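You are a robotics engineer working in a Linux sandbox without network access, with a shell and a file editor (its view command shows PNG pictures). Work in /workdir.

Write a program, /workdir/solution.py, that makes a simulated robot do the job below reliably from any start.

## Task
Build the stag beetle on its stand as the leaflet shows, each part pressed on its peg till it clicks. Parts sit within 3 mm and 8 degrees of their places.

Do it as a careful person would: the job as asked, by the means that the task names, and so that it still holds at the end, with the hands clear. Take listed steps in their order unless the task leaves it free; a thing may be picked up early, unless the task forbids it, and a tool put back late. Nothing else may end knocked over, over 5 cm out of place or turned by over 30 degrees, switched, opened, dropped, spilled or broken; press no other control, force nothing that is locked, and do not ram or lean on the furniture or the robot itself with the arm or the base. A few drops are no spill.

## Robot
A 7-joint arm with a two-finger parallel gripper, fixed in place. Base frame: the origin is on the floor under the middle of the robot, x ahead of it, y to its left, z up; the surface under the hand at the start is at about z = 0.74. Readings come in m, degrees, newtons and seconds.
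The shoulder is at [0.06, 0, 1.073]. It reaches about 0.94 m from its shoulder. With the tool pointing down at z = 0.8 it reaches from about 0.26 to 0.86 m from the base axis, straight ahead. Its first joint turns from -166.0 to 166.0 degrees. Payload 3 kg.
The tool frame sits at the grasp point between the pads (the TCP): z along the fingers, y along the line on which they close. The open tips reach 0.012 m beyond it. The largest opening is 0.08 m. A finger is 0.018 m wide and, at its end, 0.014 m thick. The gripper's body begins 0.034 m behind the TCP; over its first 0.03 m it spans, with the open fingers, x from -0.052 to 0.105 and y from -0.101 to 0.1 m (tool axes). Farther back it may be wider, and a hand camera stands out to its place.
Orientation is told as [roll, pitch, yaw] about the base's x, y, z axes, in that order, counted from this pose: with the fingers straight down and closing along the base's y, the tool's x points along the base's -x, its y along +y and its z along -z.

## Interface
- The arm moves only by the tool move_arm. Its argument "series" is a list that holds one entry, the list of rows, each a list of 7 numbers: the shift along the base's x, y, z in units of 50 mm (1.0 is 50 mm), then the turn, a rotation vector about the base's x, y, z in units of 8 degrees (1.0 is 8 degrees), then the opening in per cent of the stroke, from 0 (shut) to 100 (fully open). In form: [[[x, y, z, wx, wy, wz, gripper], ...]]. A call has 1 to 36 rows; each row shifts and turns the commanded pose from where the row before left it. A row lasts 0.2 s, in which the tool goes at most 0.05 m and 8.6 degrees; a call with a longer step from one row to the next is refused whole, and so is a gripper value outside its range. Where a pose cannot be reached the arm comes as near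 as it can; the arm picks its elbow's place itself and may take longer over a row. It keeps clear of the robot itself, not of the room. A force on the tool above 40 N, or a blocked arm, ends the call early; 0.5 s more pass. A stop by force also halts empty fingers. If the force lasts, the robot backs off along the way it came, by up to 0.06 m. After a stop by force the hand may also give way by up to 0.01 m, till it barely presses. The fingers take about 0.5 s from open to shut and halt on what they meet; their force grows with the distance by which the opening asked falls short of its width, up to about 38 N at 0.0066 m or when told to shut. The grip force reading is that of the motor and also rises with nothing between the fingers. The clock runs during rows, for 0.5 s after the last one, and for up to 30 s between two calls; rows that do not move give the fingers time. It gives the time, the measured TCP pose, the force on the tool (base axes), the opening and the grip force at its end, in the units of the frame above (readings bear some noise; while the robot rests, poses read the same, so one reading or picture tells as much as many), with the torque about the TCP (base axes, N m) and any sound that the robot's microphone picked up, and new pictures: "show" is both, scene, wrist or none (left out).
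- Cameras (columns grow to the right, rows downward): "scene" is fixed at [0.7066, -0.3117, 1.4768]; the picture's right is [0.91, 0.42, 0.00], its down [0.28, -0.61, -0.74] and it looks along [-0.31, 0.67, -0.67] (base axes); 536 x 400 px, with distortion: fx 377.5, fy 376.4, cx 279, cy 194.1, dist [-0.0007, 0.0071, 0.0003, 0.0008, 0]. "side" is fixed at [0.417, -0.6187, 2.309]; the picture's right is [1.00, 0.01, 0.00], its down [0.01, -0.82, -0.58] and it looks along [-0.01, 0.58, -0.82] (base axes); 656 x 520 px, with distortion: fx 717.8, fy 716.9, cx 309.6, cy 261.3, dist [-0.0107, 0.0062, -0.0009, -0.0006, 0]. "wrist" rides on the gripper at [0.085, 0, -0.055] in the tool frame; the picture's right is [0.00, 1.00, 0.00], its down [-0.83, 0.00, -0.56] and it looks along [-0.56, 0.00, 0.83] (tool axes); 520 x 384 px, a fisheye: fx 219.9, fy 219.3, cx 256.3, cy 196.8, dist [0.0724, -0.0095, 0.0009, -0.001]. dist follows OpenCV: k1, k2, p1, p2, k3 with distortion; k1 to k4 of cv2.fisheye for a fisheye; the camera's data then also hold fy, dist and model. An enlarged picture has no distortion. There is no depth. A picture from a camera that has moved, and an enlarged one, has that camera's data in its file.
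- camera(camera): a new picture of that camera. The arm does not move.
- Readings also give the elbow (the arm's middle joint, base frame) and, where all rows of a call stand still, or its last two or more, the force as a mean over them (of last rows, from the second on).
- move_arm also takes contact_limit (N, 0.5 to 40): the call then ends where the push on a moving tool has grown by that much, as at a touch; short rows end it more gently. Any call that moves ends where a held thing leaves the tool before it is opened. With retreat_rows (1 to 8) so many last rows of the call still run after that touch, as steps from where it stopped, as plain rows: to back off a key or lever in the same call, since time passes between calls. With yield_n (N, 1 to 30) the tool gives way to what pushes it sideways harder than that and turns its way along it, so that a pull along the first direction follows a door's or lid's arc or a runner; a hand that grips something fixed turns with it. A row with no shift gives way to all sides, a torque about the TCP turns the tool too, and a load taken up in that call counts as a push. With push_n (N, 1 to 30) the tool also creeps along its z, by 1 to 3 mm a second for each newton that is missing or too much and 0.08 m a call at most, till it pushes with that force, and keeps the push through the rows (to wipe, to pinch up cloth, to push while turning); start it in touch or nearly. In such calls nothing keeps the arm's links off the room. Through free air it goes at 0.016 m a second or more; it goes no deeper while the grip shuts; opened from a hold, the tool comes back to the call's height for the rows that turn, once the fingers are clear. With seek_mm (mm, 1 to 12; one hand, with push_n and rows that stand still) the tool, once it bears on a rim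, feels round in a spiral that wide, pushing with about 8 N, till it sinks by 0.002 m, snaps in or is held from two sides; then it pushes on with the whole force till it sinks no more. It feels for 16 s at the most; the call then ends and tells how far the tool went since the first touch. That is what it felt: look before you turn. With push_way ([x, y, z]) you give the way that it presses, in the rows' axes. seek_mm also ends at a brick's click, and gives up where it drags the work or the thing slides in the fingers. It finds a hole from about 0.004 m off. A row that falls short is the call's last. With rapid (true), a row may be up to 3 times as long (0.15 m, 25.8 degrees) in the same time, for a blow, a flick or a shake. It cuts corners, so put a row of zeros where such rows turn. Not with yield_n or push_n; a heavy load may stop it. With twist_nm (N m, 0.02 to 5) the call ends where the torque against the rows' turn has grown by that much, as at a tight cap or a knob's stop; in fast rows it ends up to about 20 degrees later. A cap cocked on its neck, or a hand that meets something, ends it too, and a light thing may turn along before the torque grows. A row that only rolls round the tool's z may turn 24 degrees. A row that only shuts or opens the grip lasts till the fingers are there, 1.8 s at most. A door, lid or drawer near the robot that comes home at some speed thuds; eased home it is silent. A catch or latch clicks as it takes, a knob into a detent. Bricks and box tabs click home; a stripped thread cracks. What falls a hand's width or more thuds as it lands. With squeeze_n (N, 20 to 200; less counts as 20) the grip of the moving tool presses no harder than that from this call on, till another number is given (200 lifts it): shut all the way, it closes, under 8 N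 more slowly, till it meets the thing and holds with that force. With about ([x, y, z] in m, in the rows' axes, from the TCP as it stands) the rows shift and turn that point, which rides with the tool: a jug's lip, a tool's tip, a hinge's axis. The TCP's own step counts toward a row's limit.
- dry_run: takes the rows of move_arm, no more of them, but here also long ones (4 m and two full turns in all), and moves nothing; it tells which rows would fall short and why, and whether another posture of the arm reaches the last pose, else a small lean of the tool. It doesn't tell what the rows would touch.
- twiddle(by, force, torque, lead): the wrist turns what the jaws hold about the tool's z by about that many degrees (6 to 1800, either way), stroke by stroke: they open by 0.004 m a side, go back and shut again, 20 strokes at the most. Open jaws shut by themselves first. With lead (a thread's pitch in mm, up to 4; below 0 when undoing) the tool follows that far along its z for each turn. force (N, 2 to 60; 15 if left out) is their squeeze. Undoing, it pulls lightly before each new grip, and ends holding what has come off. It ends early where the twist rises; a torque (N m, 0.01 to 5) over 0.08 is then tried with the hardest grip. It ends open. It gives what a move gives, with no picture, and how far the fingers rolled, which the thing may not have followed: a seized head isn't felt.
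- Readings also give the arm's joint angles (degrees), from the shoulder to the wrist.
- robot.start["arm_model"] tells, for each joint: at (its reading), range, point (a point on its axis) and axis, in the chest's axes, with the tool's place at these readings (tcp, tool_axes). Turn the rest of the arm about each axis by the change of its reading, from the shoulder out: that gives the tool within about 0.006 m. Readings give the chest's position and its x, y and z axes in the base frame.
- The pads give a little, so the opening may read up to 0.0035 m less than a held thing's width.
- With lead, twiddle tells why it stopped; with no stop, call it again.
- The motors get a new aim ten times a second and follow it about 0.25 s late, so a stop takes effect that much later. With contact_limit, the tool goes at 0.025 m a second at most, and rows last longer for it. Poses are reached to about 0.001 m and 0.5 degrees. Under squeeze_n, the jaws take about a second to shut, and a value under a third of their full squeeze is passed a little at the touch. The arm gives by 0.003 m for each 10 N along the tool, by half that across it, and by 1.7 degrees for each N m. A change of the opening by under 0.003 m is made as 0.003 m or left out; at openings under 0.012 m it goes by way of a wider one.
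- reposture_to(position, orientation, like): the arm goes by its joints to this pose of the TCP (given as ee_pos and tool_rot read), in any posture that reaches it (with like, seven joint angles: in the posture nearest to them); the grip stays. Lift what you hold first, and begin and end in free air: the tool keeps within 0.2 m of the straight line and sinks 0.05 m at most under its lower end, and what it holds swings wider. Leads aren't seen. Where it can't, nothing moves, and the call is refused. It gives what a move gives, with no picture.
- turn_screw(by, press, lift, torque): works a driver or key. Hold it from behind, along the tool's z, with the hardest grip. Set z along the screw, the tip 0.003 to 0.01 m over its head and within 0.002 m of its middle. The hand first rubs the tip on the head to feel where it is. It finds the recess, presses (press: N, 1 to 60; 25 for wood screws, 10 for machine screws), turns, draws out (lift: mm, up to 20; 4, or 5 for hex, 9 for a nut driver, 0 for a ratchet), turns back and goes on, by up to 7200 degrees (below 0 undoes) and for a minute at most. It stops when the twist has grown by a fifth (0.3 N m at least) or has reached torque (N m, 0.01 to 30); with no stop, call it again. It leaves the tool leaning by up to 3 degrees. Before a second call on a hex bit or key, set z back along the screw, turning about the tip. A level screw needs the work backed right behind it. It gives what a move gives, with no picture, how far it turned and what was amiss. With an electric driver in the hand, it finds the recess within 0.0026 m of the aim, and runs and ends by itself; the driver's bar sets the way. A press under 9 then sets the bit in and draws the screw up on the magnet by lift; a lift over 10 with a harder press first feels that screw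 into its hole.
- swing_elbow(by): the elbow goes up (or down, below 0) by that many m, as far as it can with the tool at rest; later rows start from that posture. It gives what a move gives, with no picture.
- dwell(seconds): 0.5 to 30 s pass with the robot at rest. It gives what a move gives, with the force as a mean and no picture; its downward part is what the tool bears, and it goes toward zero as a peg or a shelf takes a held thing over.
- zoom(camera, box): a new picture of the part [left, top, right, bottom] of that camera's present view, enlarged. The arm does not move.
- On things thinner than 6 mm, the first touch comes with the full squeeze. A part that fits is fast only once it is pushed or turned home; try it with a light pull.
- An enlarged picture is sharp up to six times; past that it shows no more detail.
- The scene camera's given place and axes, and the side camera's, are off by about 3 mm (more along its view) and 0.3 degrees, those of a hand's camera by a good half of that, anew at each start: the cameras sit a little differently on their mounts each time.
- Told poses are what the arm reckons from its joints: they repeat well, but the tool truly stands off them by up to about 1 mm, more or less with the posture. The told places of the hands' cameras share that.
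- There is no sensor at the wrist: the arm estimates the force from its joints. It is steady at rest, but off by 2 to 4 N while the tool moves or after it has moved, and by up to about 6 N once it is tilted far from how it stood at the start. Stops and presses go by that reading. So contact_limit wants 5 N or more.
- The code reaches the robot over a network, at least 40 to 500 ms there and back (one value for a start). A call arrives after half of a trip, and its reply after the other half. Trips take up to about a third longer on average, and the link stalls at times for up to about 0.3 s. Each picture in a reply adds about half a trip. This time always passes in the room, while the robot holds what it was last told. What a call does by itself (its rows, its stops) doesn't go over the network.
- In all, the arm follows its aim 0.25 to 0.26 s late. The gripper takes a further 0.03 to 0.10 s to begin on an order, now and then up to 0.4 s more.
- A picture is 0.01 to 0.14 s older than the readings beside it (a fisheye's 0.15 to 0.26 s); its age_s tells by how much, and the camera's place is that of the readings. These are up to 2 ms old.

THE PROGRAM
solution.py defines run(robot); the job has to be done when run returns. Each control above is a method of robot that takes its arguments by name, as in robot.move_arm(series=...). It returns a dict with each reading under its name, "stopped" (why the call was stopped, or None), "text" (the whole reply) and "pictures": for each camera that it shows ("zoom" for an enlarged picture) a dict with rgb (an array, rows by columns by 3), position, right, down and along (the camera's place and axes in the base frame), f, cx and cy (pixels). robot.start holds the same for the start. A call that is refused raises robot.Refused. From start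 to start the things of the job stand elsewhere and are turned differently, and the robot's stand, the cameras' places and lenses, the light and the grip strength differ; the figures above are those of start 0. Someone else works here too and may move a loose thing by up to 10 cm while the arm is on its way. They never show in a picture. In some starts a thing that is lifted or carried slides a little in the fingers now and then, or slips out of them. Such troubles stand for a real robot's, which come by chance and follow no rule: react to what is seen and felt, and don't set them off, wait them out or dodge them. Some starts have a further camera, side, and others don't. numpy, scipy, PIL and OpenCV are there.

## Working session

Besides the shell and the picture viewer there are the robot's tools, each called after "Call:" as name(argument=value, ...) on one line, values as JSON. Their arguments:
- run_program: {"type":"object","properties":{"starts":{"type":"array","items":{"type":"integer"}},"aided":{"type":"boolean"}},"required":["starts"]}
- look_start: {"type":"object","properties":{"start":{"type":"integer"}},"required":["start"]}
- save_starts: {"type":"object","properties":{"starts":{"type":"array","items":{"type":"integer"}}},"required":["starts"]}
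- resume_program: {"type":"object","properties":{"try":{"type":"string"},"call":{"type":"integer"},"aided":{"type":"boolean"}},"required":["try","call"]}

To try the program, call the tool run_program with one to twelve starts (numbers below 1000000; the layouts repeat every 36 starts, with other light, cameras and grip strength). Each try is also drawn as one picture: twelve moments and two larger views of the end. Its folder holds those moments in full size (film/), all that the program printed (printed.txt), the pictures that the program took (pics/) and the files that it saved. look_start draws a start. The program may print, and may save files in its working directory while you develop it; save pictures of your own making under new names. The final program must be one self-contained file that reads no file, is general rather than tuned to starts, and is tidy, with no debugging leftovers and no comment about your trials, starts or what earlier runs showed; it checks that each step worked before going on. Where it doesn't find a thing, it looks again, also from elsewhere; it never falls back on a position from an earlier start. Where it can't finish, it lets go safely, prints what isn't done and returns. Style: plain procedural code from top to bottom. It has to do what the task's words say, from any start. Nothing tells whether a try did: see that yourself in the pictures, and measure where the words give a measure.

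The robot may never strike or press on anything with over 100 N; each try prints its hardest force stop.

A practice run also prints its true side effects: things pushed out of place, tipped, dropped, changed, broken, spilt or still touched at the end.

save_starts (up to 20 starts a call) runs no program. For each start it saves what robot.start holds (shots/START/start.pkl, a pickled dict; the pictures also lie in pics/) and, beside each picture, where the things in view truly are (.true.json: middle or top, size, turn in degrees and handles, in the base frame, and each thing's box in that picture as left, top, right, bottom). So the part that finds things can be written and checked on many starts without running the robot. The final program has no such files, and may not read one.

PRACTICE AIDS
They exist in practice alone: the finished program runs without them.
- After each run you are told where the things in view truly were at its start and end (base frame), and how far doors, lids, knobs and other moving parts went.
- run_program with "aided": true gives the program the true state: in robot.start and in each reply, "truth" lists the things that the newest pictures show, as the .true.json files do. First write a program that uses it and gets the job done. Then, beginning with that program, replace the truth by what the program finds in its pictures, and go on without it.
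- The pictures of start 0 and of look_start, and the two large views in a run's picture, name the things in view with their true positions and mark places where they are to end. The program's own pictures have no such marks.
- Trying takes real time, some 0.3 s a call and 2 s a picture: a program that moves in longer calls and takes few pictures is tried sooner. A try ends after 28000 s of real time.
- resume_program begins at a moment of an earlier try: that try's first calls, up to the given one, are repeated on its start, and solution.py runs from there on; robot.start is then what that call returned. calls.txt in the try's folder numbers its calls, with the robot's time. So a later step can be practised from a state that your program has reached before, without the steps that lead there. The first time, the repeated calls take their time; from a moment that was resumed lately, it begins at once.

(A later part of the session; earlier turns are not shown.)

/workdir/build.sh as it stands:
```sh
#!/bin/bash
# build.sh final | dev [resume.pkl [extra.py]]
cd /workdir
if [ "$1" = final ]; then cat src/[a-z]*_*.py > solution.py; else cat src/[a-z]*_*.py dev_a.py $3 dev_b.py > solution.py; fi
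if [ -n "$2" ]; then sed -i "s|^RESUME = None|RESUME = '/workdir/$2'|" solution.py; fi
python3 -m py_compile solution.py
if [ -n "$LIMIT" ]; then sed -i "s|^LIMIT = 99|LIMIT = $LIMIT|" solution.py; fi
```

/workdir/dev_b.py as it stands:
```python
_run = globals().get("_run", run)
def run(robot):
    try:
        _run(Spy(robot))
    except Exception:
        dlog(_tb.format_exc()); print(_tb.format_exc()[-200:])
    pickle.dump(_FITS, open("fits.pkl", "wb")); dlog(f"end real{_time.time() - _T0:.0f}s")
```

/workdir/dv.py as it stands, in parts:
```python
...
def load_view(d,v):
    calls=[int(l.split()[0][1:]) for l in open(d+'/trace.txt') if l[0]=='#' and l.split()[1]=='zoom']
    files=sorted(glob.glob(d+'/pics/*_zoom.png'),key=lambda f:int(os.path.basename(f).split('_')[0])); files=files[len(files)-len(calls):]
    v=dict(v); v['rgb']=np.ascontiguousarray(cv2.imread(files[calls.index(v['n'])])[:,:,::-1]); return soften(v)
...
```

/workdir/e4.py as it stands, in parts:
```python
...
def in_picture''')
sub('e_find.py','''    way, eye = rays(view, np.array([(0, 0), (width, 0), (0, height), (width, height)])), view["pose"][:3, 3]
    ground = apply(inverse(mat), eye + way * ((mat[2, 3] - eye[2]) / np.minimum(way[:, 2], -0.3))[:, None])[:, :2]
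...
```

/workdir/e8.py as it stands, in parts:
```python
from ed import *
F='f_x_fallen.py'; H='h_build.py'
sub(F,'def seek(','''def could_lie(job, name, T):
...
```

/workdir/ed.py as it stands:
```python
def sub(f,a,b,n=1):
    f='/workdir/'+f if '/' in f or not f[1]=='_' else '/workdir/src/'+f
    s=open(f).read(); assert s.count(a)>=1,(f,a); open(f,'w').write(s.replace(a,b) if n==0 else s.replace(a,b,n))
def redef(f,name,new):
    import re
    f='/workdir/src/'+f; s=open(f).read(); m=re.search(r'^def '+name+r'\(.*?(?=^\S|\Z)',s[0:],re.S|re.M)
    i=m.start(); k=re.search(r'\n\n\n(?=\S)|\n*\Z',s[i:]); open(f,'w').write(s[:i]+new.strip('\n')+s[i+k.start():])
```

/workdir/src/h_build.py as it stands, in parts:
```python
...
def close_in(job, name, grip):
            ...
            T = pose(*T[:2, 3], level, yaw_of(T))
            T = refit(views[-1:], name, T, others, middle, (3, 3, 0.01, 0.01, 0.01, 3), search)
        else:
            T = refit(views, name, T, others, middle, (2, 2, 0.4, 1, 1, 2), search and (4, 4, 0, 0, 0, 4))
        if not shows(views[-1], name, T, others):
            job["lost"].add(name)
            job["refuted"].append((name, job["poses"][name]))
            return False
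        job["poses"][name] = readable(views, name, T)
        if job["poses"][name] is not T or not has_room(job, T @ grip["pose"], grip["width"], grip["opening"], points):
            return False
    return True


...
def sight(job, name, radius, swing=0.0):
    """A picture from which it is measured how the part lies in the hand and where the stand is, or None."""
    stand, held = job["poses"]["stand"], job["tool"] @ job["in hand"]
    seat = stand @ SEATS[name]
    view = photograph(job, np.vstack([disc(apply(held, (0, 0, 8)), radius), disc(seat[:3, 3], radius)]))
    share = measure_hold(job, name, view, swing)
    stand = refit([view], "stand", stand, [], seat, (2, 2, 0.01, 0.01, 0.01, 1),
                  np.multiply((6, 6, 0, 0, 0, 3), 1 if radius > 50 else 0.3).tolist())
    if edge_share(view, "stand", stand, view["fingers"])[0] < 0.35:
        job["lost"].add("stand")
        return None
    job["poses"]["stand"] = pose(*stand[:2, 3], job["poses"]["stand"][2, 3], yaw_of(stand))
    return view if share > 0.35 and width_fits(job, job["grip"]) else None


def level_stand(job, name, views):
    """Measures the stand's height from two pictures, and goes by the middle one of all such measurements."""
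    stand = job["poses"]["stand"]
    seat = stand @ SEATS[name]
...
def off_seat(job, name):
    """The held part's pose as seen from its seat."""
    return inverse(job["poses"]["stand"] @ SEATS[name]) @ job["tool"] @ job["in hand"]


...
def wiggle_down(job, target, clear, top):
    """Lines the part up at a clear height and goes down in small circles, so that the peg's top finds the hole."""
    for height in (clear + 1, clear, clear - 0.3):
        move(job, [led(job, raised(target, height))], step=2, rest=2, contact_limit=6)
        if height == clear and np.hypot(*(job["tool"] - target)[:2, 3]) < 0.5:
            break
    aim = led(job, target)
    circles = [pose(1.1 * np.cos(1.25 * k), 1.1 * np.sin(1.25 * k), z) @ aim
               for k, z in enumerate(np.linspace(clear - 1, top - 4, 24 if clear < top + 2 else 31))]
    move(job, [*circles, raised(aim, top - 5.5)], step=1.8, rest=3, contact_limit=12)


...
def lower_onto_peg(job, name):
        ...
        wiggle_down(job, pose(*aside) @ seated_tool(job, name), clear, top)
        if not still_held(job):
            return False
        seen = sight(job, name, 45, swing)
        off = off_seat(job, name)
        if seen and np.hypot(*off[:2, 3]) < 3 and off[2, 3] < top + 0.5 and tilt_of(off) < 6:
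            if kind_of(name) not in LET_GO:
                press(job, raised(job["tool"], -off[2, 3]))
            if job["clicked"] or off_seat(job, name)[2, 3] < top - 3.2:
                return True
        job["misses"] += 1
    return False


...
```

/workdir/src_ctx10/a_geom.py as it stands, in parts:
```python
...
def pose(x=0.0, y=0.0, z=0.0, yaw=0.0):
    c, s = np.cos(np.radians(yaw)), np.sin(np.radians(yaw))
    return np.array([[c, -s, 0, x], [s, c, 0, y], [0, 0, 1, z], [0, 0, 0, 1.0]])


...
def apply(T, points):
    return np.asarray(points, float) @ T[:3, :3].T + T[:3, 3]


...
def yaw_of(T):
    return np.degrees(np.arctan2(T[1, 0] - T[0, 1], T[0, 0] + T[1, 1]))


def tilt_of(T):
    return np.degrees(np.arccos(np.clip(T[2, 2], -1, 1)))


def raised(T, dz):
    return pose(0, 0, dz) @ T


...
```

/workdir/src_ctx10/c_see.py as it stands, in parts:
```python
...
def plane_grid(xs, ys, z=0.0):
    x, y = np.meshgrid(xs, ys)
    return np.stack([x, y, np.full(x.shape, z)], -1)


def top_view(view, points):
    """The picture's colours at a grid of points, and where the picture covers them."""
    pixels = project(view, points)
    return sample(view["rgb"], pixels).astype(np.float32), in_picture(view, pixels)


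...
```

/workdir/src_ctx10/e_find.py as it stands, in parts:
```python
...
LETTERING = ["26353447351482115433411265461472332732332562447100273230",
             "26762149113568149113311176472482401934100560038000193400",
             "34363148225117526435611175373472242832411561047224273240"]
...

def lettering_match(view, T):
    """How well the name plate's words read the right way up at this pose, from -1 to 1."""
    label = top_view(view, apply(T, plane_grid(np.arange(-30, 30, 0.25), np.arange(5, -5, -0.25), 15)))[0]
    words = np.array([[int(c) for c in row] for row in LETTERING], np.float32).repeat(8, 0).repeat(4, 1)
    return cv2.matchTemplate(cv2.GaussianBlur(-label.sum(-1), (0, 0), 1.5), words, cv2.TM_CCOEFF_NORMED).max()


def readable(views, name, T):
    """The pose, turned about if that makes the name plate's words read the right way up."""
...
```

View /workdir/v/a.png

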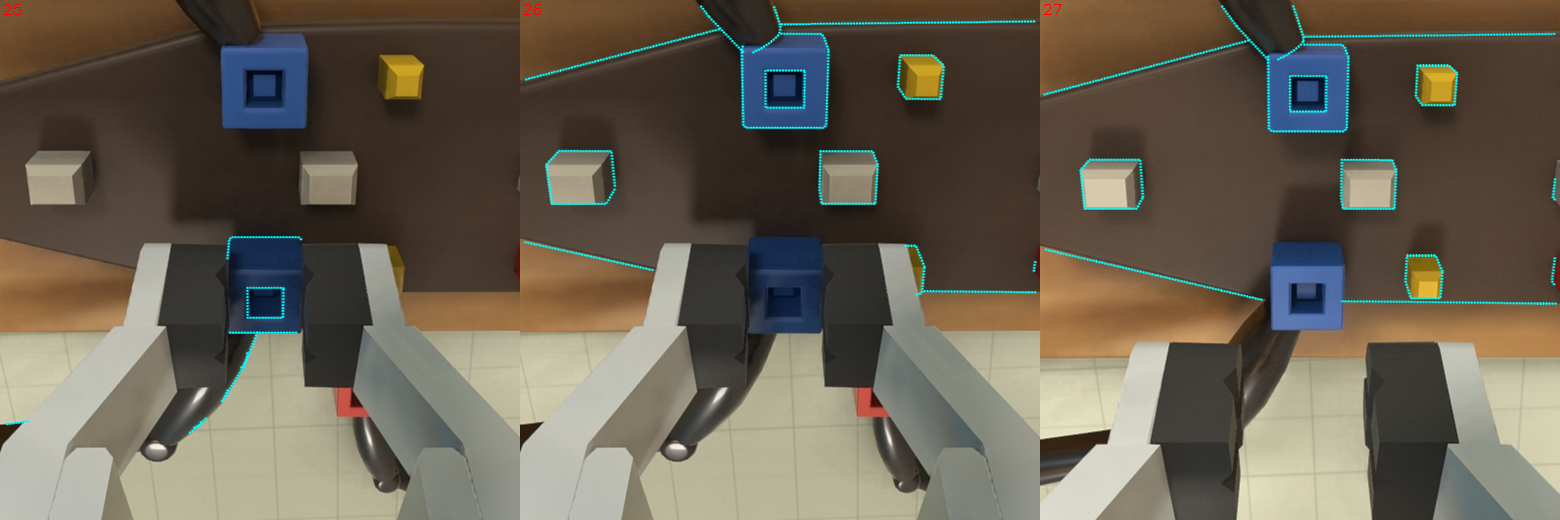

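```bash
cd /workdir && cat > e1.py <<'E'
from ed import *
redef('e_find.py','lettering_match','''
def lettering_match(view, T):
    """How well the name plate's words read the right way up at this pose, from -1 to 1."""
    label = top_view(view, apply(T, plane_grid(np.arange(-30, 30, 0.25), np.arange(5, -5, -0.25), 15)))[0].sum(-1) + 1
    ink = 1 - label / cv2.morphologyEx(label, cv2.MORPH_CLOSE, np.ones((9, 9)))
    words = np.array([[int(c) for c in row] for row in LETTERING], np.float32).repeat(8, 0).repeat(4, 1)
    return cv2.matchTemplate(cv2.GaussianBlur(ink, (0, 0), 1.5), words, cv2.TM_CCOEFF_NORMED).max()
''')
redef('e_find.py','readable','''
def readable(views, name, T, least=0.0):
    """The pose, turned about if that makes the name plate's words read the right way up, and at least so well."""
    if name != "name plate" or tilt_of(T) > 20:
        return T
    as_it_is, turned = (max(lettering_match(view, U) for view in views) for U in (T, T @ pose(yaw=180)))
    return T @ pose(yaw=180) if turned > max(as_it_is, least) else T
''')
sub('h_build.py','job["poses"][name] = readable(views, name, T)','job["poses"][name] = readable(views, name, T, 0.33)')
sub('h_build.py','''    job["poses"]["stand"] = pose(*stand[:2, 3], job["poses"]["stand"][2, 3], yaw_of(stand))
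    return view if''','''    job["poses"]["stand"] = pose(*stand[:2, 3], job["poses"]["stand"][2, 3], yaw_of(stand))
    held, half = job["tool"] @ job["in hand"], pose(yaw=180)
    if readable([view], name, held, 0.33) is not held:
        job["source"], job["in hand"] = job["source"] @ half, job["in hand"] @ half
        job["grip"] = {**job["grip"], "pose": half @ job["grip"]["pose"]}
        return None
    return view if''')
sub('h_build.py','raised(aim, top - 5.5)]','raised(aim, top - 4.7)]')
sub('h_build.py','''off_seat(job, name)[2, 3] < top - 3.2:''','''off_seat(job, name)[2, 3] < top - 3.2 + 0.4 * min(job["misses"], 3):''')
E
python3 e1.py; awk 'length>120' src/*_*.py
cat > t47.py <<'E'
exec(open('dv.py').read())
for d in sorted(glob.glob('runs/04[24]_start*')):
    F=pickle.load(open(d+'/fits.pkl','rb')); seen={}
    for k,f in enumerate(F):
        if f[1]=='name plate' and f[7][2,3]>750: seen[f[0][-1]['n']]=k
    out=[]
    for k in list(seen.values())[:3]:
        v=load_view(d,F[k][0][-1]); T=F[k][7]; out.append('%.2f/%.2f'%(lettering_match(v,T),lettering_match(v,T@pose(yaw=180))))
    print(d,out)
E
python3 t47.py; cat t36.py; cat src/f_survey.py | sed -n 95,181p
```

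```text
runs/042_start80 ['0.73/0.26', '0.73/0.26', '0.58/0.16']
runs/042_start81 ['0.76/0.24', '0.75/0.24', '0.63/0.26']
runs/042_start82 ['0.75/0.24', '0.75/0.23', '0.63/0.26']
runs/042_start83 []
runs/042_start84 []
runs/042_start86 ['0.75/0.23', '0.76/0.23', '0.65/0.25']
runs/044_start83 ['0.76/0.23', '0.74/0.22', '0.64/0.25']
runs/044_start84 ['0.71/0.20', '0.67/0.17', '0.08/0.06']
runs/044_start87 ['0.74/0.23', '0.74/0.23', '0.66/0.25']
runs/044_start89 ['0.77/0.23', '0.76/0.23', '0.65/0.27']
runs/044_start90 ['0.76/0.24', '0.75/0.26', '0.62/0.27']
runs/044_start91 []
# survey recognition on logged runs
from t33 import *
for d in sys.argv[1:]:
    j=sorted(glob.glob(d+'/job*.pkl'),key=lambda f:int(f.split('job')[1][:-4]))[0]
    job=pickle.load(open(j,'rb')); mat=job['mat']; shape_stand([])
    calls=[l for l in open(d+'/trace.txt')]; n=[i for i,l in enumerate(calls) if l.startswith('survey')][0]
    Z=[l for l in calls[:n] if ' zoom ' in l]; V=zooms(d,0,999,job)[:len(Z)]
    for v in V:
        tool=v['pose']@inverse(job['correction'])@inverse(job['mount'])
    views=[v for v,l in zip(V,Z) if 'look_at' in l][:-4]; every=[v for v in V[:-4]]
    t=time.time(); P={'stand':job['poses']['stand']}; out=[]
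    for pics in (views,every):
        P.update(recognise(pics,mat,[n for n in ORDER if n not in P],P)); out.append([n for n in ORDER if n not in P])
    bad=[(n,np.abs(P[n]-T)[:3,3].max().round(1)) for n,T in job['poses'].items() if n in P and (np.abs(P[n]-T)[:3,3].max()>3 or abs(wrap(yaw_of(P[n])-yaw_of(T)))>4)]
    print(d,len(views),f'{time.time()-t:.0f}s',out,bad,apply(inverse(mat)@P['left jaw'],middle_of('left jaw')).round(),flush=True)
    wood = cv2.erode(back_strip(views, job["mat"], xs, ys)[0].astype(np.uint8), np.ones((9, 1)), anchor=(0, 8))
    edge = (wood * ys[:, None]).max(0)
    found = abs(edge - WALL) < 25
    if min(found[xs < 0].sum(), found[xs > 0].sum()) > 15:
        slope, middle = theilslopes(edge[found], xs[found], method="joint")[:2]
        job["mat"] = job["mat"] @ pose(0, middle - WALL, 0, np.degrees(slope))
        job["wall"] = WALL - 2


def find_leaflets(views, mat):
    """Points on the leaflets that stand behind the mat."""
    xs, ys = np.arange(-720, 721, 4), np.arange(163, WALL)
    paper = back_strip(views, mat, xs, ys)[1]
    paper[-1] = True
    foot = ndimage.median_filter(ys[paper.argmax(0)], 3)
    standing = ndimage.binary_closing(foot < WALL - 25, np.ones(9))
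    runs = ndimage.label(ndimage.binary_opening(standing, np.ones(22)) | (abs(xs) < 170) | (abs(xs) > 640))[0]
    points = []
    for run, in ndimage.find_objects(runs):
        x, y = xs[run], foot[run]
        slope = np.clip(theilslopes(y, x)[0], -0.07, 0.07) if x[0] < 0 < x[-1] else 0
        x_wider = np.arange(x[0] - 4, x[-1] + 5, 4)
        points.append(leaflet(x_wider, min(np.percentile(y - slope * x, 25), 200) - 3 + slope * x_wider))
    return apply(mat, np.vstack(points))


def edge_points(view, others, table):
    """The places of the picture's edges, found by matching it with the others height by height."""
    pixels = plane_grid(*(np.arange(0, n, 2) for n in view["rgb"].shape[1::-1]))[..., :2]
    way, eye = rays(view, pixels.reshape(-1, 2)).reshape(*pixels.shape[:2], 3), view["pose"][:3, 3]
    corners, heights = ([0, 0, -1, -1], [0, -1, 0, -1]), np.arange(-8, 190, 2.0)

    def detail(image):
        return image - cv2.blur(image, (5, 5))

    def product(a, b):
        return cv2.blur((a * b).sum(-1), (5, 5))

    own = detail(sample(view["soft"], pixels))
    scores = np.zeros((len(heights), *pixels.shape[:2]), np.float32)
    for score, z in zip(scores, heights):
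        plane = eye + way[corners] * ((table + z - eye[2]) / way[corners][:, 2:])
        for other in others:
            warp = cv2.getPerspectiveTransform(np.float32(project(other, plane)), np.float32(pixels[corners] / 2))
            theirs = detail(cv2.warpPerspective(other["soft"], warp, pixels.shape[1::-1]))
            score += 2 * product(own, theirs) / (product(own, own) + product(theirs, theirs) + 0.05) / len(others)
    best, z = scores.max(0), heights[scores.argmax(0)]
    rival = np.where(abs(heights[:, None, None] - z) > 12, scores, -1).max(0)
    sure = (best > 0.6) & (best > rival + 0.08) & ((own * own).sum(-1) > 0.7 * product(own, own)) & (z > 6)
    return eye + way[sure] * ((table + z[sure] - eye[2]) / way[sure][:, 2])[:, None]


def find_neighbours(job, views):
    """Points on the things that stand beside the mat, filled in down to the table."""
    mat, parts = job["mat"], KDTree(things_as_points(job)[:, :2])
    clouds = [edge_points(view, [v for v in views if v is not view], mat[2, 3]) for view in views]
    points = np.vstack(clouds)
    seen_by = sum(KDTree(cloud).query(points)[0] < 5 for cloud in clouds)
    x, y, _ = apply(inverse(mat), points).T
    points = points[(seen_by > 1) & (abs(x) > 440) & (abs(y) < 170) & (parts.query(points[:, :2])[0] > 7)]
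    tops = np.unique((points / 3).round() * 3, axis=0)
    columns = np.vstack([(tops / (3, 3, 9) - (0, 0, drop)).round() * (3, 3, 9) for drop in range(1, 21)])
    return np.vstack([tops, np.unique(columns[columns[:, 2] > mat[2, 3]], axis=0)])


def survey(job):
    """Finds the stand, the parts and what surrounds them. Tells whether the stand is there."""
    views, ends = overview(job)
    if not views:
        return False
    everything = views + [view for end in ends for view in end[1:]]
    job["cast"] = colour_cast(views, job["mat"])
    for view in everything:
        expose(view, job["cast"])
    job["poses"] = recognise(views, job["mat"], ["stand"], {})
    told = inverse(job["correction"])
    if not job["poses"] or not calibrate(job):
        return False
    for view in everything:
        view["pose"] = view["pose"] @ told @ job["correction"]
    find_wall(job, views)
    for pictures in (views, everything):
        missing = [name for name in ORDER if name not in job["poses"]]
        job["poses"].update(recognise(pictures, job["mat"], missing, job["poses"]))
    job["room"] = np.vstack([find_leaflets(views, job["mat"])]
                            + [find_neighbours(job, end) for end in ends if len(end) > 1])
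    return True
```

```bash
cd /workdir && ./build.sh dev
```

```text
(no output)
```

Call:
run_program(starts=[91,92,93,94,95,96,97,98,100,101], aided=true)

```text
start 91: the program ran to its end; ended at 1393 s after 602 calls; force stops 0; side effects: none; picture: runs/045_start91/film.png
truly, at the start (base frame, m): beetle stand middle [0.299, 0.504, 0.762], turned -45.0 degrees; beetle abdomen middle [0.566, 0.319, 0.751], turned -71.0 degrees; beetle thorax middle [-0.038, 0.695, 0.759], turned -26.0 degrees; neck shield middle [0.627, 0.388, 0.754], turned -2.0 degrees; beetle head middle [0.081, 0.82, 0.752], turned 133.0 degrees; name plate middle [0.602, 0.175, 0.747], turned 45.0 degrees; left front leg middle [0.242, 0.619, 0.746], turned -40.0 degrees; left middle leg middle [0.057, 0.617, 0.746], turned -50.0 degrees; left hind leg middle [0.152, 0.541, 0.746], turned -75.0 degrees; left jaw middle [0.19, 0.691, 0.746], turned -43.0 degrees; left feeler middle [0.146, 0.749, 0.746], turned -39.0 degrees; left wing middle [0.304, 0.699, 0.745], turned -41.0 degrees; left wing case middle [0.205, 0.837, 0.748], turned 49.0 degrees; right front leg middle [0.439, 0.426, 0.746], turned -47.0 degrees; right middle leg middle [0.495, 0.257, 0.746], turned -35.0 degrees; right hind leg middle [0.371, 0.326, 0.746], turned -12.0 degrees
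truly, at the end (base frame, m): beetle stand middle [0.298, 0.5, 0.762], turned -44.0 degrees; beetle abdomen middle [0.264, 0.466, 0.787], turned -44.0 degrees; beetle thorax middle [0.303, 0.506, 0.796], turned -44.0 degrees; neck shield middle [0.332, 0.536, 0.79], turned -44.0 degrees; beetle head middle [0.356, 0.561, 0.788], turned -44.0 degrees; name plate middle [0.231, 0.431, 0.766], turned -44.0 degrees; left front leg middle [0.317, 0.596, 0.782], turned -44.0 degrees; left middle leg middle [0.248, 0.542, 0.782], turned -44.0 degrees; left hind leg middle [0.225, 0.498, 0.782], turned -44.0 degrees; left jaw middle [0.371, 0.605, 0.782], turned -44.0 degrees; left feeler middle [0.336, 0.598, 0.782], turned -44.0 degrees; left wing middle [0.235, 0.532, 0.8], turned -44.0 degrees; left wing case middle [0.275, 0.564, 0.814], turned -44.0 degrees; right front leg middle [0.393, 0.522, 0.782], turned -44.0 degrees; right middle leg middle [0.341, 0.452, 0.782], turned -45.0 degrees; right hind leg middle [0.297, 0.428, 0.782], turned -45.0 degrees
The beetle is built.

start 92: the program ran to its end; ended at 1317 s after 591 calls; force stops 0; side effects: none; picture: runs/045_start92/film.png
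truly, at the start (base frame, m): beetle stand middle [0.47, 0.124, 0.762], turned -88.0 degrees; beetle abdomen middle [0.375, -0.215, 0.751], turned -102.0 degrees; beetle thorax middle [0.476, 0.496, 0.759], turned -38.0 degrees; neck shield middle [0.536, -0.252, 0.754], turned -93.0 degrees; beetle head middle [0.365, 0.494, 0.752], turned 11.0 degrees; name plate middle [0.424, -0.287, 0.747], turned -142.0 degrees; left front leg middle [0.511, 0.273, 0.746], turned -82.0 degrees; left middle leg middle [0.379, 0.39, 0.746], turned -98.0 degrees; left hind leg middle [0.39, 0.275, 0.746], turned -120.0 degrees; left jaw middle [0.645, 0.572, 0.746], turned 37.0 degrees; left feeler middle [0.528, 0.37, 0.746], turned -83.0 degrees; left wing middle [0.604, 0.273, 0.745], turned -96.0 degrees; left wing case middle [0.685, 0.432, 0.748], turned -98.0 degrees; right front leg middle [0.682, -0.169, 0.746], turned -177.0 degrees; right middle leg middle [0.493, -0.17, 0.746], turned -2.0 degrees; right hind leg middle [0.431, 0.001, 0.746], turned 79.0 degrees
truly, at the end (base frame, m): beetle stand middle [0.467, 0.124, 0.762], turned -87.0 degrees; beetle abdomen middle [0.419, 0.121, 0.787], turned -88.0 degrees; beetle thorax middle [0.475, 0.124, 0.796], turned -87.0 degrees; neck shield middle [0.516, 0.126, 0.79], turned -87.0 degrees; beetle head middle [0.551, 0.128, 0.788], turned -87.0 degrees; name plate middle [0.371, 0.119, 0.766], turned -87.0 degrees; left front leg middle [0.546, 0.181, 0.782], turned -87.0 degrees; left middle leg middle [0.459, 0.188, 0.782], turned -87.0 degrees; left hind leg middle [0.412, 0.172, 0.782], turned -87.0 degrees; left jaw middle [0.592, 0.15, 0.782], turned -87.0 degrees; left feeler middle [0.561, 0.169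, 0.782], turned -87.0 degrees; left wing middle [0.442, 0.19, 0.8], turned -87.0 degrees; left wing case middle [0.493, 0.186, 0.814], turned -87.0 degrees; right front leg middle [0.552, 0.075, 0.782], turned -87.0 degrees; right middle leg middle [0.465, 0.059, 0.782], turned -88.0 degrees; right hind leg middle [0.417, 0.07, 0.782], turned -88.0 degrees
The beetle is built.

start 93: the program ran to its end; ended at 1364 s after 582 calls; force stops 0; side effects: none; picture: runs/045_start93/film.png
truly, at the start (base frame, m): beetle stand middle [0.433, 0.412, 0.762], turned -47.0 degrees; beetle abdomen middle [0.684, 0.051, 0.751], turned 44.0 degrees; beetle thorax middle [0.175, 0.664, 0.759], turned 108.0 degrees; neck shield middle [0.754, 0.233, 0.754], turned 44.0 degrees; beetle head middle [0.072, 0.617, 0.752], turned 12.0 degrees; name plate middle [0.632, 0.003, 0.747], turned 95.0 degrees; left front leg middle [0.35, 0.509, 0.746], turned -37.0 degrees; left middle leg middle [0.218, 0.541, 0.746], turned -50.0 degrees; left hind leg middle [0.258, 0.435, 0.746], turned -75.0 degrees; left jaw middle [0.143, 0.501, 0.746], turned 43.0 degrees; left feeler middle [0.294, 0.6, 0.746], turned -46.0 degrees; left wing middle [0.403, 0.611, 0.745], turned -49.0 degrees; left wing case middle [0.336, 0.769, 0.748], turned -26.0 degrees; right front leg middle [0.545, 0.32, 0.746], turned -47.0 degrees; right middle leg middle [0.597, 0.15, 0.746], turned -59.0 degrees; right hind leg middle [0.47, 0.223, 0.746], turned -8.0 degrees
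truly, at the end (base frame, m): beetle stand middle [0.432, 0.409, 0.762], turned -48.0 degrees; beetle abdomen middle [0.396, 0.377, 0.787], turned -48.0 degrees; beetle thorax middle [0.437, 0.415, 0.796], turned -47.0 degrees; neck shield middle [0.468, 0.443, 0.79], turned -48.0 degrees; beetle head middle [0.494, 0.466, 0.788], turned -48.0 degrees; name plate middle [0.361, 0.344, 0.766], turned -47.0 degrees; left front leg middle [0.456, 0.504, 0.782], turned -48.0 degrees; left middle leg middle [0.385, 0.454, 0.782], turned -47.0 degrees; left hind leg middle [0.359, 0.412, 0.782], turned -47.0 degrees; left jaw middle [0.511, 0.509, 0.782], turned -48.0 degrees; left feeler middle [0.475, 0.504, 0.782], turned -47.0 degrees; left wing middle [0.371, 0.445, 0.8], turned -47.0 degrees; left wing case middle [0.412, 0.474, 0.814], turned -48.0 degrees; right front leg middle [0.528, 0.426, 0.782], turned -47.0 degrees; right middle leg middle [0.472, 0.359, 0.782], turned -48.0 degrees; right hind leg middle [0.427, 0.337, 0.782], turned -48.0 degrees
The beetle is built.

start 94: the program ran to its end; ended at 1653 s after 744 calls; force stops 0; side effects: none; picture: runs/045_start94/film.png
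truly, at the start (base frame, m): beetle stand middle [0.299, 0.416, 0.762], turned -50.0 degrees; beetle abdomen middle [0.535, 0.146, 0.751], turned -57.0 degrees; beetle thorax middle [0.004, 0.612, 0.759], turned 171.0 degrees; neck shield middle [0.594, 0.221, 0.754], turned -26.0 degrees; beetle head middle [0.093, 0.824, 0.752], turned 77.0 degrees; name plate middle [0.561, 0.044, 0.747], turned -98.0 degrees; left front leg middle [0.252, 0.559, 0.746], turned -36.0 degrees; left middle leg middle [0.1, 0.532, 0.746], turned -43.0 degrees; left hind leg middle [0.152, 0.47, 0.746], turned -75.0 degrees; left jaw middle [0.231, 0.66, 0.746], turned -39.0 degrees; left feeler middle [0.14, 0.65, 0.746], turned -52.0 degrees; left wing middle [0.363, 0.594, 0.745], turned -30.0 degrees; left wing case middle [0.183, 0.787, 0.748], turned -123.0 degrees; right front leg middle [0.435, 0.376, 0.746], turned -52.0 degrees; right middle leg middle [0.432, 0.218, 0.746], turned -37.0 degrees; right hind leg middle [0.376, 0.253, 0.746], turned -4.0 degrees
truly, at the end (base frame, m): beetle stand middle [0.298, 0.415, 0.762], turned -50.0 degrees; beetle abdomen middle [0.261, 0.384, 0.787], turned -50.0 degrees; beetle thorax middle [0.304, 0.42, 0.796], turned -50.0 degrees; neck shield middle [0.335, 0.447, 0.79], turned -50.0 degrees; beetle head middle [0.362, 0.469, 0.788], turned -49.0 degrees; name plate middle [0.225, 0.352, 0.766], turned -49.0 degrees; left front leg middle [0.326, 0.509, 0.782], turned -49.0 degrees; left middle leg middle [0.252, 0.461, 0.782], turned -49.0 degrees; left hind leg middle [0.225, 0.42, 0.782], turned -49.0 degrees; left jaw middle [0.381, 0.512, 0.782], turned -50.0 degrees; left feeler middle [0.345, 0.508, 0.782],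 turned -50.0 degrees; left wing middle [0.238, 0.452, 0.8], turned -50.0 degrees; left wing case middle [0.281, 0.48, 0.814], turned -50.0 degrees; right front leg middle [0.395, 0.428, 0.782], turned -50.0 degrees; right middle leg middle [0.336, 0.363, 0.782], turned -50.0 degrees; right hind leg middle [0.291, 0.342, 0.782], turned -50.0 degrees
The beetle is built.

start 95: the program ran to its end; ended at 96 s after 62 calls; force stops 0; side effects: none; picture: runs/045_start95/film.png
truly, at the start (base frame, m): beetle stand middle [0.275, 0.444, 0.762], turned -41.0 degrees; beetle abdomen middle [0.634, 0.218, 0.751], turned 113.0 degrees; beetle thorax middle [-0.022, 0.743, 0.759], turned -13.0 degrees; neck shield middle [0.698, 0.377, 0.754], turned -109.0 degrees; beetle head middle [0.059, 0.724, 0.752], turned 46.0 degrees; name plate middle [0.552, 0.107, 0.747], turned 17.0 degrees; left front leg middle [0.209, 0.58, 0.746], turned -37.0 degrees; left middle leg middle [0.05, 0.577, 0.746], turned -39.0 degrees; left hind leg middle [0.117, 0.506, 0.746], turned -75.0 degrees; left jaw middle [0.127, 0.794, 0.746], turned 73.0 degrees; left feeler middle [0.093, 0.655, 0.746], turned -72.0 degrees; left wing middle [0.24, 0.68, 0.745], turned -37.0 degrees; left wing case middle [0.231, 0.83, 0.748], turned -76.0 degrees; right front leg middle [0.408, 0.39, 0.746], turned -50.0 degrees; right middle leg middle [0.445, 0.176, 0.746], turned -110.0 degrees; right hind leg middle [0.335, 0.295, 0.746], turned -9.0 degrees
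truly, at the end (base frame, m): beetle stand middle [0.275, 0.444, 0.762], turned -41.0 degrees; beetle abdomen middle [0.634, 0.218, 0.751], turned 113.0 degrees; beetle thorax middle [-0.022, 0.743, 0.759], turned -13.0 degrees; neck shield middle [0.698, 0.377, 0.754], turned -109.0 degrees; beetle head middle [0.059, 0.724, 0.752], turned 46.0 degrees; name plate middle [0.552, 0.107, 0.747], turned 17.0 degrees; left front leg middle [0.209, 0.58, 0.746], turned -37.0 degrees; left middle leg middle [0.05, 0.577, 0.746], turned -39.0 degrees; left hind leg middle [0.117, 0.506, 0.746], turned -75.0 degrees; left jaw middle [0.127, 0.794, 0.746], turned 73.0 degrees; left feeler middle [0.093, 0.655, 0.746], turned -72.0 degrees; left wing middle [0.24, 0.68, 0.745], turned -37.0 degrees; left wing case middle [0.231, 0.83, 0.748], turned -76.0 degrees; right front leg middle [0.408, 0.39, 0.746], turned -50.0 degrees; right middle leg middle [0.445, 0.176, 0.746], turned -110.0 degrees; right hind leg middle [0.335, 0.295, 0.746], turned -9.0 degrees
Not fitted: left hind leg, right hind leg, left middle leg, right middle leg, left front leg, right front leg, left jaw, right jaw, left feeler, right feeler, thorax, abdomen, head, neck shield, name plate, left wing, right wing, left wing case, right wing case

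start 96: the program ran to its end; ended at 1483 s after 605 calls; force stops 0; side effects: none; picture: runs/045_start96/film.png
truly, at the start (base frame, m): beetle stand middle [0.469, 0.439, 0.762], turned -53.0 degrees; beetle abdomen middle [0.639, 0.104, 0.751], turned -30.0 degrees; beetle thorax middle [0.042, 0.654, 0.759], turned -103.0 degrees; neck shield middle [0.748, 0.152, 0.754], turned 105.0 degrees; beetle head middle [0.162, 0.628, 0.752], turned 128.0 degrees; name plate middle [0.664, 0.022, 0.747], turned 28.0 degrees; left front leg middle [0.352, 0.519, 0.746], turned -26.0 degrees; left middle leg middle [0.214, 0.525, 0.746], turned -46.0 degrees; left hind leg middle [0.296, 0.365, 0.746], turned -135.0 degrees; left jaw middle [0.164, 0.466, 0.746], turned 54.0 degrees; left feeler middle [0.332, 0.677, 0.746], turned -18.0 degrees; left wing middle [0.42, 0.606, 0.745], turned -50.0 degrees; left wing case middle [0.303, 0.834, 0.748], turned -19.0 degrees; right front leg middle [0.545, 0.32, 0.746], turned -47.0 degrees; right middle leg middle [0.568, 0.181, 0.746], turned -41.0 degrees; right hind leg middle [0.375, 0.244, 0.746], turned -2.0 degrees
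truly, at the end (base frame, m): beetle stand middle [0.444, 0.41, 0.762], turned -53.0 degrees; beetle abdomen middle [0.404, 0.381, 0.787], turned -55.0 degrees; beetle thorax middle [0.45, 0.414, 0.796], turned -53.0 degrees; neck shield middle [0.483, 0.439, 0.79], turned -53.0 degrees; beetle head middle [0.511, 0.46, 0.788], turned -54.0 degrees; name plate middle [0.366, 0.352, 0.766], turned -53.0 degrees; left front leg middle [0.477, 0.501, 0.782], turned -53.0 degrees; left middle leg middle [0.401, 0.459, 0.782], turned -53.0 degrees; left hind leg middle [0.371, 0.419, 0.782], turned -53.0 degrees; left jaw middle [0.533, 0.501, 0.782], turned -54.0 degrees; left feeler middle [0.496, 0.5, 0.782], turned -53.0 degrees; left wing middle [0.386, 0.451, 0.8], turned -53.0 degrees; left wing case middle [0.431, 0.476, 0.814], turned -54.0 degrees; right front leg middle [0.541, 0.416, 0.782], turned -54.0 degrees; right middle leg middle [0.478, 0.355, 0.782], turned -54.0 degrees; right hind leg middle [0.432, 0.338, 0.782], turned -54.0 degrees
The beetle is built.

start 97: the program ran to its end; ended at 621 s after 236 calls; force stops 0; side effects: none; picture: runs/045_start97/film.png
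truly, at the start (base frame, m): beetle stand middle [0.551, 0.251, 0.762], turned -43.0 degrees; beetle abdomen middle [0.812, -0.059, 0.751], turned -32.0 degrees; beetle thorax middle [0.259, 0.451, 0.759], turned 167.0 degrees; neck shield middle [0.859, 0.01, 0.754], turned -75.0 degrees; beetle head middle [0.4, 0.689, 0.752], turned -121.0 degrees; name plate middle [0.829, -0.119, 0.747], turned -135.0 degrees; left front leg middle [0.492, 0.367, 0.746], turned -37.0 degrees; left middle leg middle [0.358, 0.392, 0.746], turned -40.0 degrees; left hind leg middle [0.396, 0.291, 0.746], turned -76.0 degrees; left jaw middle [0.541, 0.602, 0.746], turned 146.0 degrees; left feeler middle [0.363, 0.5, 0.746], turned -40.0 degrees; left wing middle [0.537, 0.455, 0.745], turned -37.0 degrees; left wing case middle [0.448, 0.573, 0.748], turned -47.0 degrees; right front leg middle [0.677, 0.204, 0.746], turned -43.0 degrees; right middle leg middle [0.666, 0.022, 0.746], turned -26.0 degrees; right hind leg middle [0.61, 0.087, 0.746], turned -13.0 degrees
truly, at the end (base frame, m): beetle stand middle [0.55, 0.251, 0.762], turned -43.0 degrees; beetle abdomen middle [0.812, -0.059, 0.751], turned -32.0 degrees; beetle thorax middle [0.259, 0.451, 0.759], turned 167.0 degrees; neck shield middle [0.859, 0.01, 0.754], turned -75.0 degrees; beetle head middle [0.4, 0.689, 0.752], turned -121.0 degrees; name plate middle [0.829, -0.119, 0.747], turned -135.0 degrees; left front leg middle [0.567, 0.347, 0.782], turned -43.0 degrees; left middle leg middle [0.499, 0.291, 0.782], turned -42.0 degrees; left hind leg middle [0.477, 0.247, 0.782], turned -43.0 degrees; left jaw middle [0.541, 0.602, 0.746], turned 146.0 degrees; left feeler middle [0.363, 0.5, 0.746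], turned -40.0 degrees; left wing middle [0.439, 0.497, 0.745], turned -37.0 degrees; left wing case middle [0.448, 0.573, 0.748], turned -47.0 degrees; right front leg middle [0.645, 0.275, 0.782], turned -43.0 degrees; right middle leg middle [0.595, 0.204, 0.782], turned -43.0 degrees; right hind leg middle [0.552, 0.178, 0.782], turned -43.0 degrees
Not fitted: left jaw, right jaw, left feeler, right feeler, thorax, abdomen, head, neck shield, name plate, left wing, right wing, left wing case, right wing case

start 98: the program ran to its end; ended at 1417 s after 606 calls; force stops 0; side effects: none; picture: runs/045_start98/film.png
truly, at the start (base frame, m): beetle stand middle [0.459, 0.121, 0.762], turned -93.0 degrees; beetle abdomen middle [0.515, -0.249, 0.751], turned 144.0 degrees; beetle thorax middle [0.395, 0.525, 0.759], turned 102.0 degrees; neck shield middle [0.623, -0.293, 0.754], turned 168.0 degrees; beetle head middle [0.506, 0.54, 0.752], turned -179.0 degrees; name plate middle [0.412, -0.246, 0.747], turned -104.0 degrees; left front leg middle [0.507, 0.262, 0.746], turned -82.0 degrees; left middle leg middle [0.404, 0.344, 0.746], turned -87.0 degrees; left hind leg middle [0.389, 0.286, 0.746], turned -121.0 degrees; left jaw middle [0.525, 0.358, 0.746], turned -96.0 degrees; left feeler middle [0.533, 0.437, 0.746], turned -70.0 degrees; left wing middle [0.594, 0.259, 0.745], turned -90.0 degrees; left wing case middle [0.686, 0.457, 0.748], turned 120.0 degrees; right front leg middle [0.527, -0.016, 0.746], turned -97.0 degrees; right middle leg middle [0.393, -0.11, 0.746], turned -83.0 degrees; right hind leg middle [0.395, -0.028, 0.746], turned -54.0 degrees
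truly, at the end (base frame, m): beetle stand middle [0.456, 0.119, 0.762], turned -93.0 degrees; beetle abdomen middle [0.408, 0.122, 0.787], turned -93.0 degrees; beetle thorax middle [0.464, 0.119, 0.796], turned -93.0 degrees; neck shield middle [0.505, 0.117, 0.79], turned -92.0 degrees; beetle head middle [0.54, 0.116, 0.788], turned -93.0 degrees; name plate middle [0.36, 0.124, 0.766], turned -93.0 degrees; left front leg middle [0.54, 0.169, 0.782], turned -92.0 degrees; left middle leg middle [0.455, 0.184, 0.782], turned -92.0 degrees; left hind leg middle [0.407, 0.173, 0.782], turned -93.0 degrees; left jaw middle [0.583, 0.133, 0.782], turned -93.0 degrees; left feeler middle [0.554, 0.155, 0.782], turned -93.0 degrees; left wing middle [0.438, 0.188, 0.8], turned -93.0 degrees; left wing case middle [0.488, 0.179, 0.814], turned -93.0 degrees; right front leg middle [0.536, 0.063, 0.782], turned -92.0 degrees; right middle leg middle [0.449, 0.055, 0.782], turned -93.0 degrees; right hind leg middle [0.402, 0.071, 0.782], turned -93.0 degrees
The beetle is built.

start 100: the program ran to its end; ended at 1247 s after 584 calls; force stops 0; side effects: none; picture: runs/045_start100/film.png
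truly, at the start (base frame, m): beetle stand middle [0.315, 0.431, 0.762], turned -41.0 degrees; beetle abdomen middle [0.552, 0.068, 0.751], turned -11.0 degrees; beetle thorax middle [0.012, 0.642, 0.759], turned 120.0 degrees; neck shield middle [0.555, 0.189, 0.754], turned -15.0 degrees; beetle head middle [0.198, 0.734, 0.752], turned -46.0 degrees; name plate middle [0.711, 0.23, 0.747], turned 82.0 degrees; left front leg middle [0.244, 0.544, 0.746], turned -37.0 degrees; left middle leg middle [0.106, 0.567, 0.746], turned -53.0 degrees; left hind leg middle [0.152, 0.47, 0.746], turned -75.0 degrees; left jaw middle [0.198, 0.611, 0.746], turned -51.0 degrees; left feeler middle [0.127, 0.666, 0.746], turned -73.0 degrees; left wing middle [0.308, 0.632, 0.745], turned -35.0 degrees; left wing case middle [0.235, 0.799, 0.748], turned -57.0 degrees; right front leg middle [0.453, 0.36, 0.746], turned -59.0 degrees; right middle leg middle [0.425, 0.166, 0.746], turned -36.0 degrees; right hind leg middle [0.332, 0.283, 0.746], turned -45.0 degrees
truly, at the end (base frame, m): beetle stand middle [0.314, 0.431, 0.762], turned -41.0 degrees; beetle abdomen middle [0.282, 0.394, 0.787], turned -41.0 degrees; beetle thorax middle [0.319, 0.436, 0.796], turned -41.0 degrees; neck shield middle [0.346, 0.468, 0.79], turned -41.0 degrees; beetle head middle [0.369, 0.494, 0.788], turned -41.0 degrees; name plate middle [0.251, 0.358, 0.766], turned -41.0 degrees; left front leg middle [0.328, 0.527, 0.782], turned -41.0 degrees; left middle leg middle [0.262, 0.47, 0.782], turned -41.0 degrees; left hind leg middle [0.241, 0.425, 0.782], turned -41.0 degrees; left jaw middle [0.382, 0.539, 0.782], turned -41.0 degrees; left feeler middle [0.347, 0.53, 0.782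], turned -41.0 degrees; left wing middle [0.249, 0.459, 0.8], turned -41.0 degrees; left wing case middle [0.287, 0.493, 0.814], turned -41.0 degrees; right front leg middle [0.408, 0.458, 0.782], turned -41.0 degrees; right middle leg middle [0.36, 0.385, 0.782], turned -41.0 degrees; right hind leg middle [0.318, 0.358, 0.782], turned -42.0 degrees
The beetle is built.

start 101: the program ran to its end; ended at 1206 s after 582 calls; force stops 0; side effects: none; picture: runs/045_start101/film.png
truly, at the start (base frame, m): beetle stand middle [0.402, 0.44, 0.762], turned -49.0 degrees; beetle abdomen middle [0.709, 0.164, 0.751], turned -123.0 degrees; beetle thorax middle [0.082, 0.644, 0.759], turned -93.0 degrees; neck shield middle [0.633, 0.049, 0.754], turned 137.0 degrees; beetle head middle [0.199, 0.805, 0.752], turned -89.0 degrees; name plate middle [0.594, 0.135, 0.747], turned -46.0 degrees; left front leg middle [0.32, 0.543, 0.746], turned -45.0 degrees; left middle leg middle [0.186, 0.534, 0.746], turned -44.0 degrees; left hind leg middle [0.209, 0.482, 0.746], turned -78.0 degrees; left jaw middle [0.26, 0.606, 0.746], turned -48.0 degrees; left feeler middle [0.241, 0.68, 0.746], turned -18.0 degrees; left wing middle [0.374, 0.628, 0.745], turned -42.0 degrees; left wing case middle [0.342, 0.782, 0.748], turned 85.0 degrees; right front leg middle [0.509, 0.355, 0.746], turned -47.0 degrees; right middle leg middle [0.52, 0.21, 0.746], turned -43.0 degrees; right hind leg middle [0.441, 0.26, 0.746], turned -9.0 degrees
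truly, at the end (base frame, m): beetle stand middle [0.39, 0.43, 0.762], turned -49.0 degrees; beetle abdomen middle [0.354, 0.398, 0.787], turned -48.0 degrees; beetle thorax middle [0.396, 0.435, 0.796], turned -48.0 degrees; neck shield middle [0.427, 0.463, 0.79], turned -48.0 degrees; beetle head middle [0.453, 0.486, 0.788], turned -49.0 degrees; name plate middle [0.318, 0.366, 0.766], turned -49.0 degrees; left front leg middle [0.416, 0.524, 0.782], turned -48.0 degrees; left middle leg middle [0.344, 0.475, 0.782], turned -48.0 degrees; left hind leg middle [0.317, 0.434, 0.782], turned -49.0 degrees; left jaw middle [0.472, 0.529, 0.782], turned -49.0 degrees; left feeler middle [0.436, 0.525, 0.782], turned -49.0 degrees; left wing middle [0.33, 0.466, 0.8], turned -48.0 degrees; left wing case middle [0.372, 0.495, 0.814], turned -49.0 degrees; right front leg middle [0.487, 0.445, 0.782], turned -49.0 degrees; right middle leg middle [0.43, 0.379, 0.782], turned -49.0 degrees; right hind leg middle [0.384, 0.358, 0.782], turned -49.0 degrees
The beetle is built.
```

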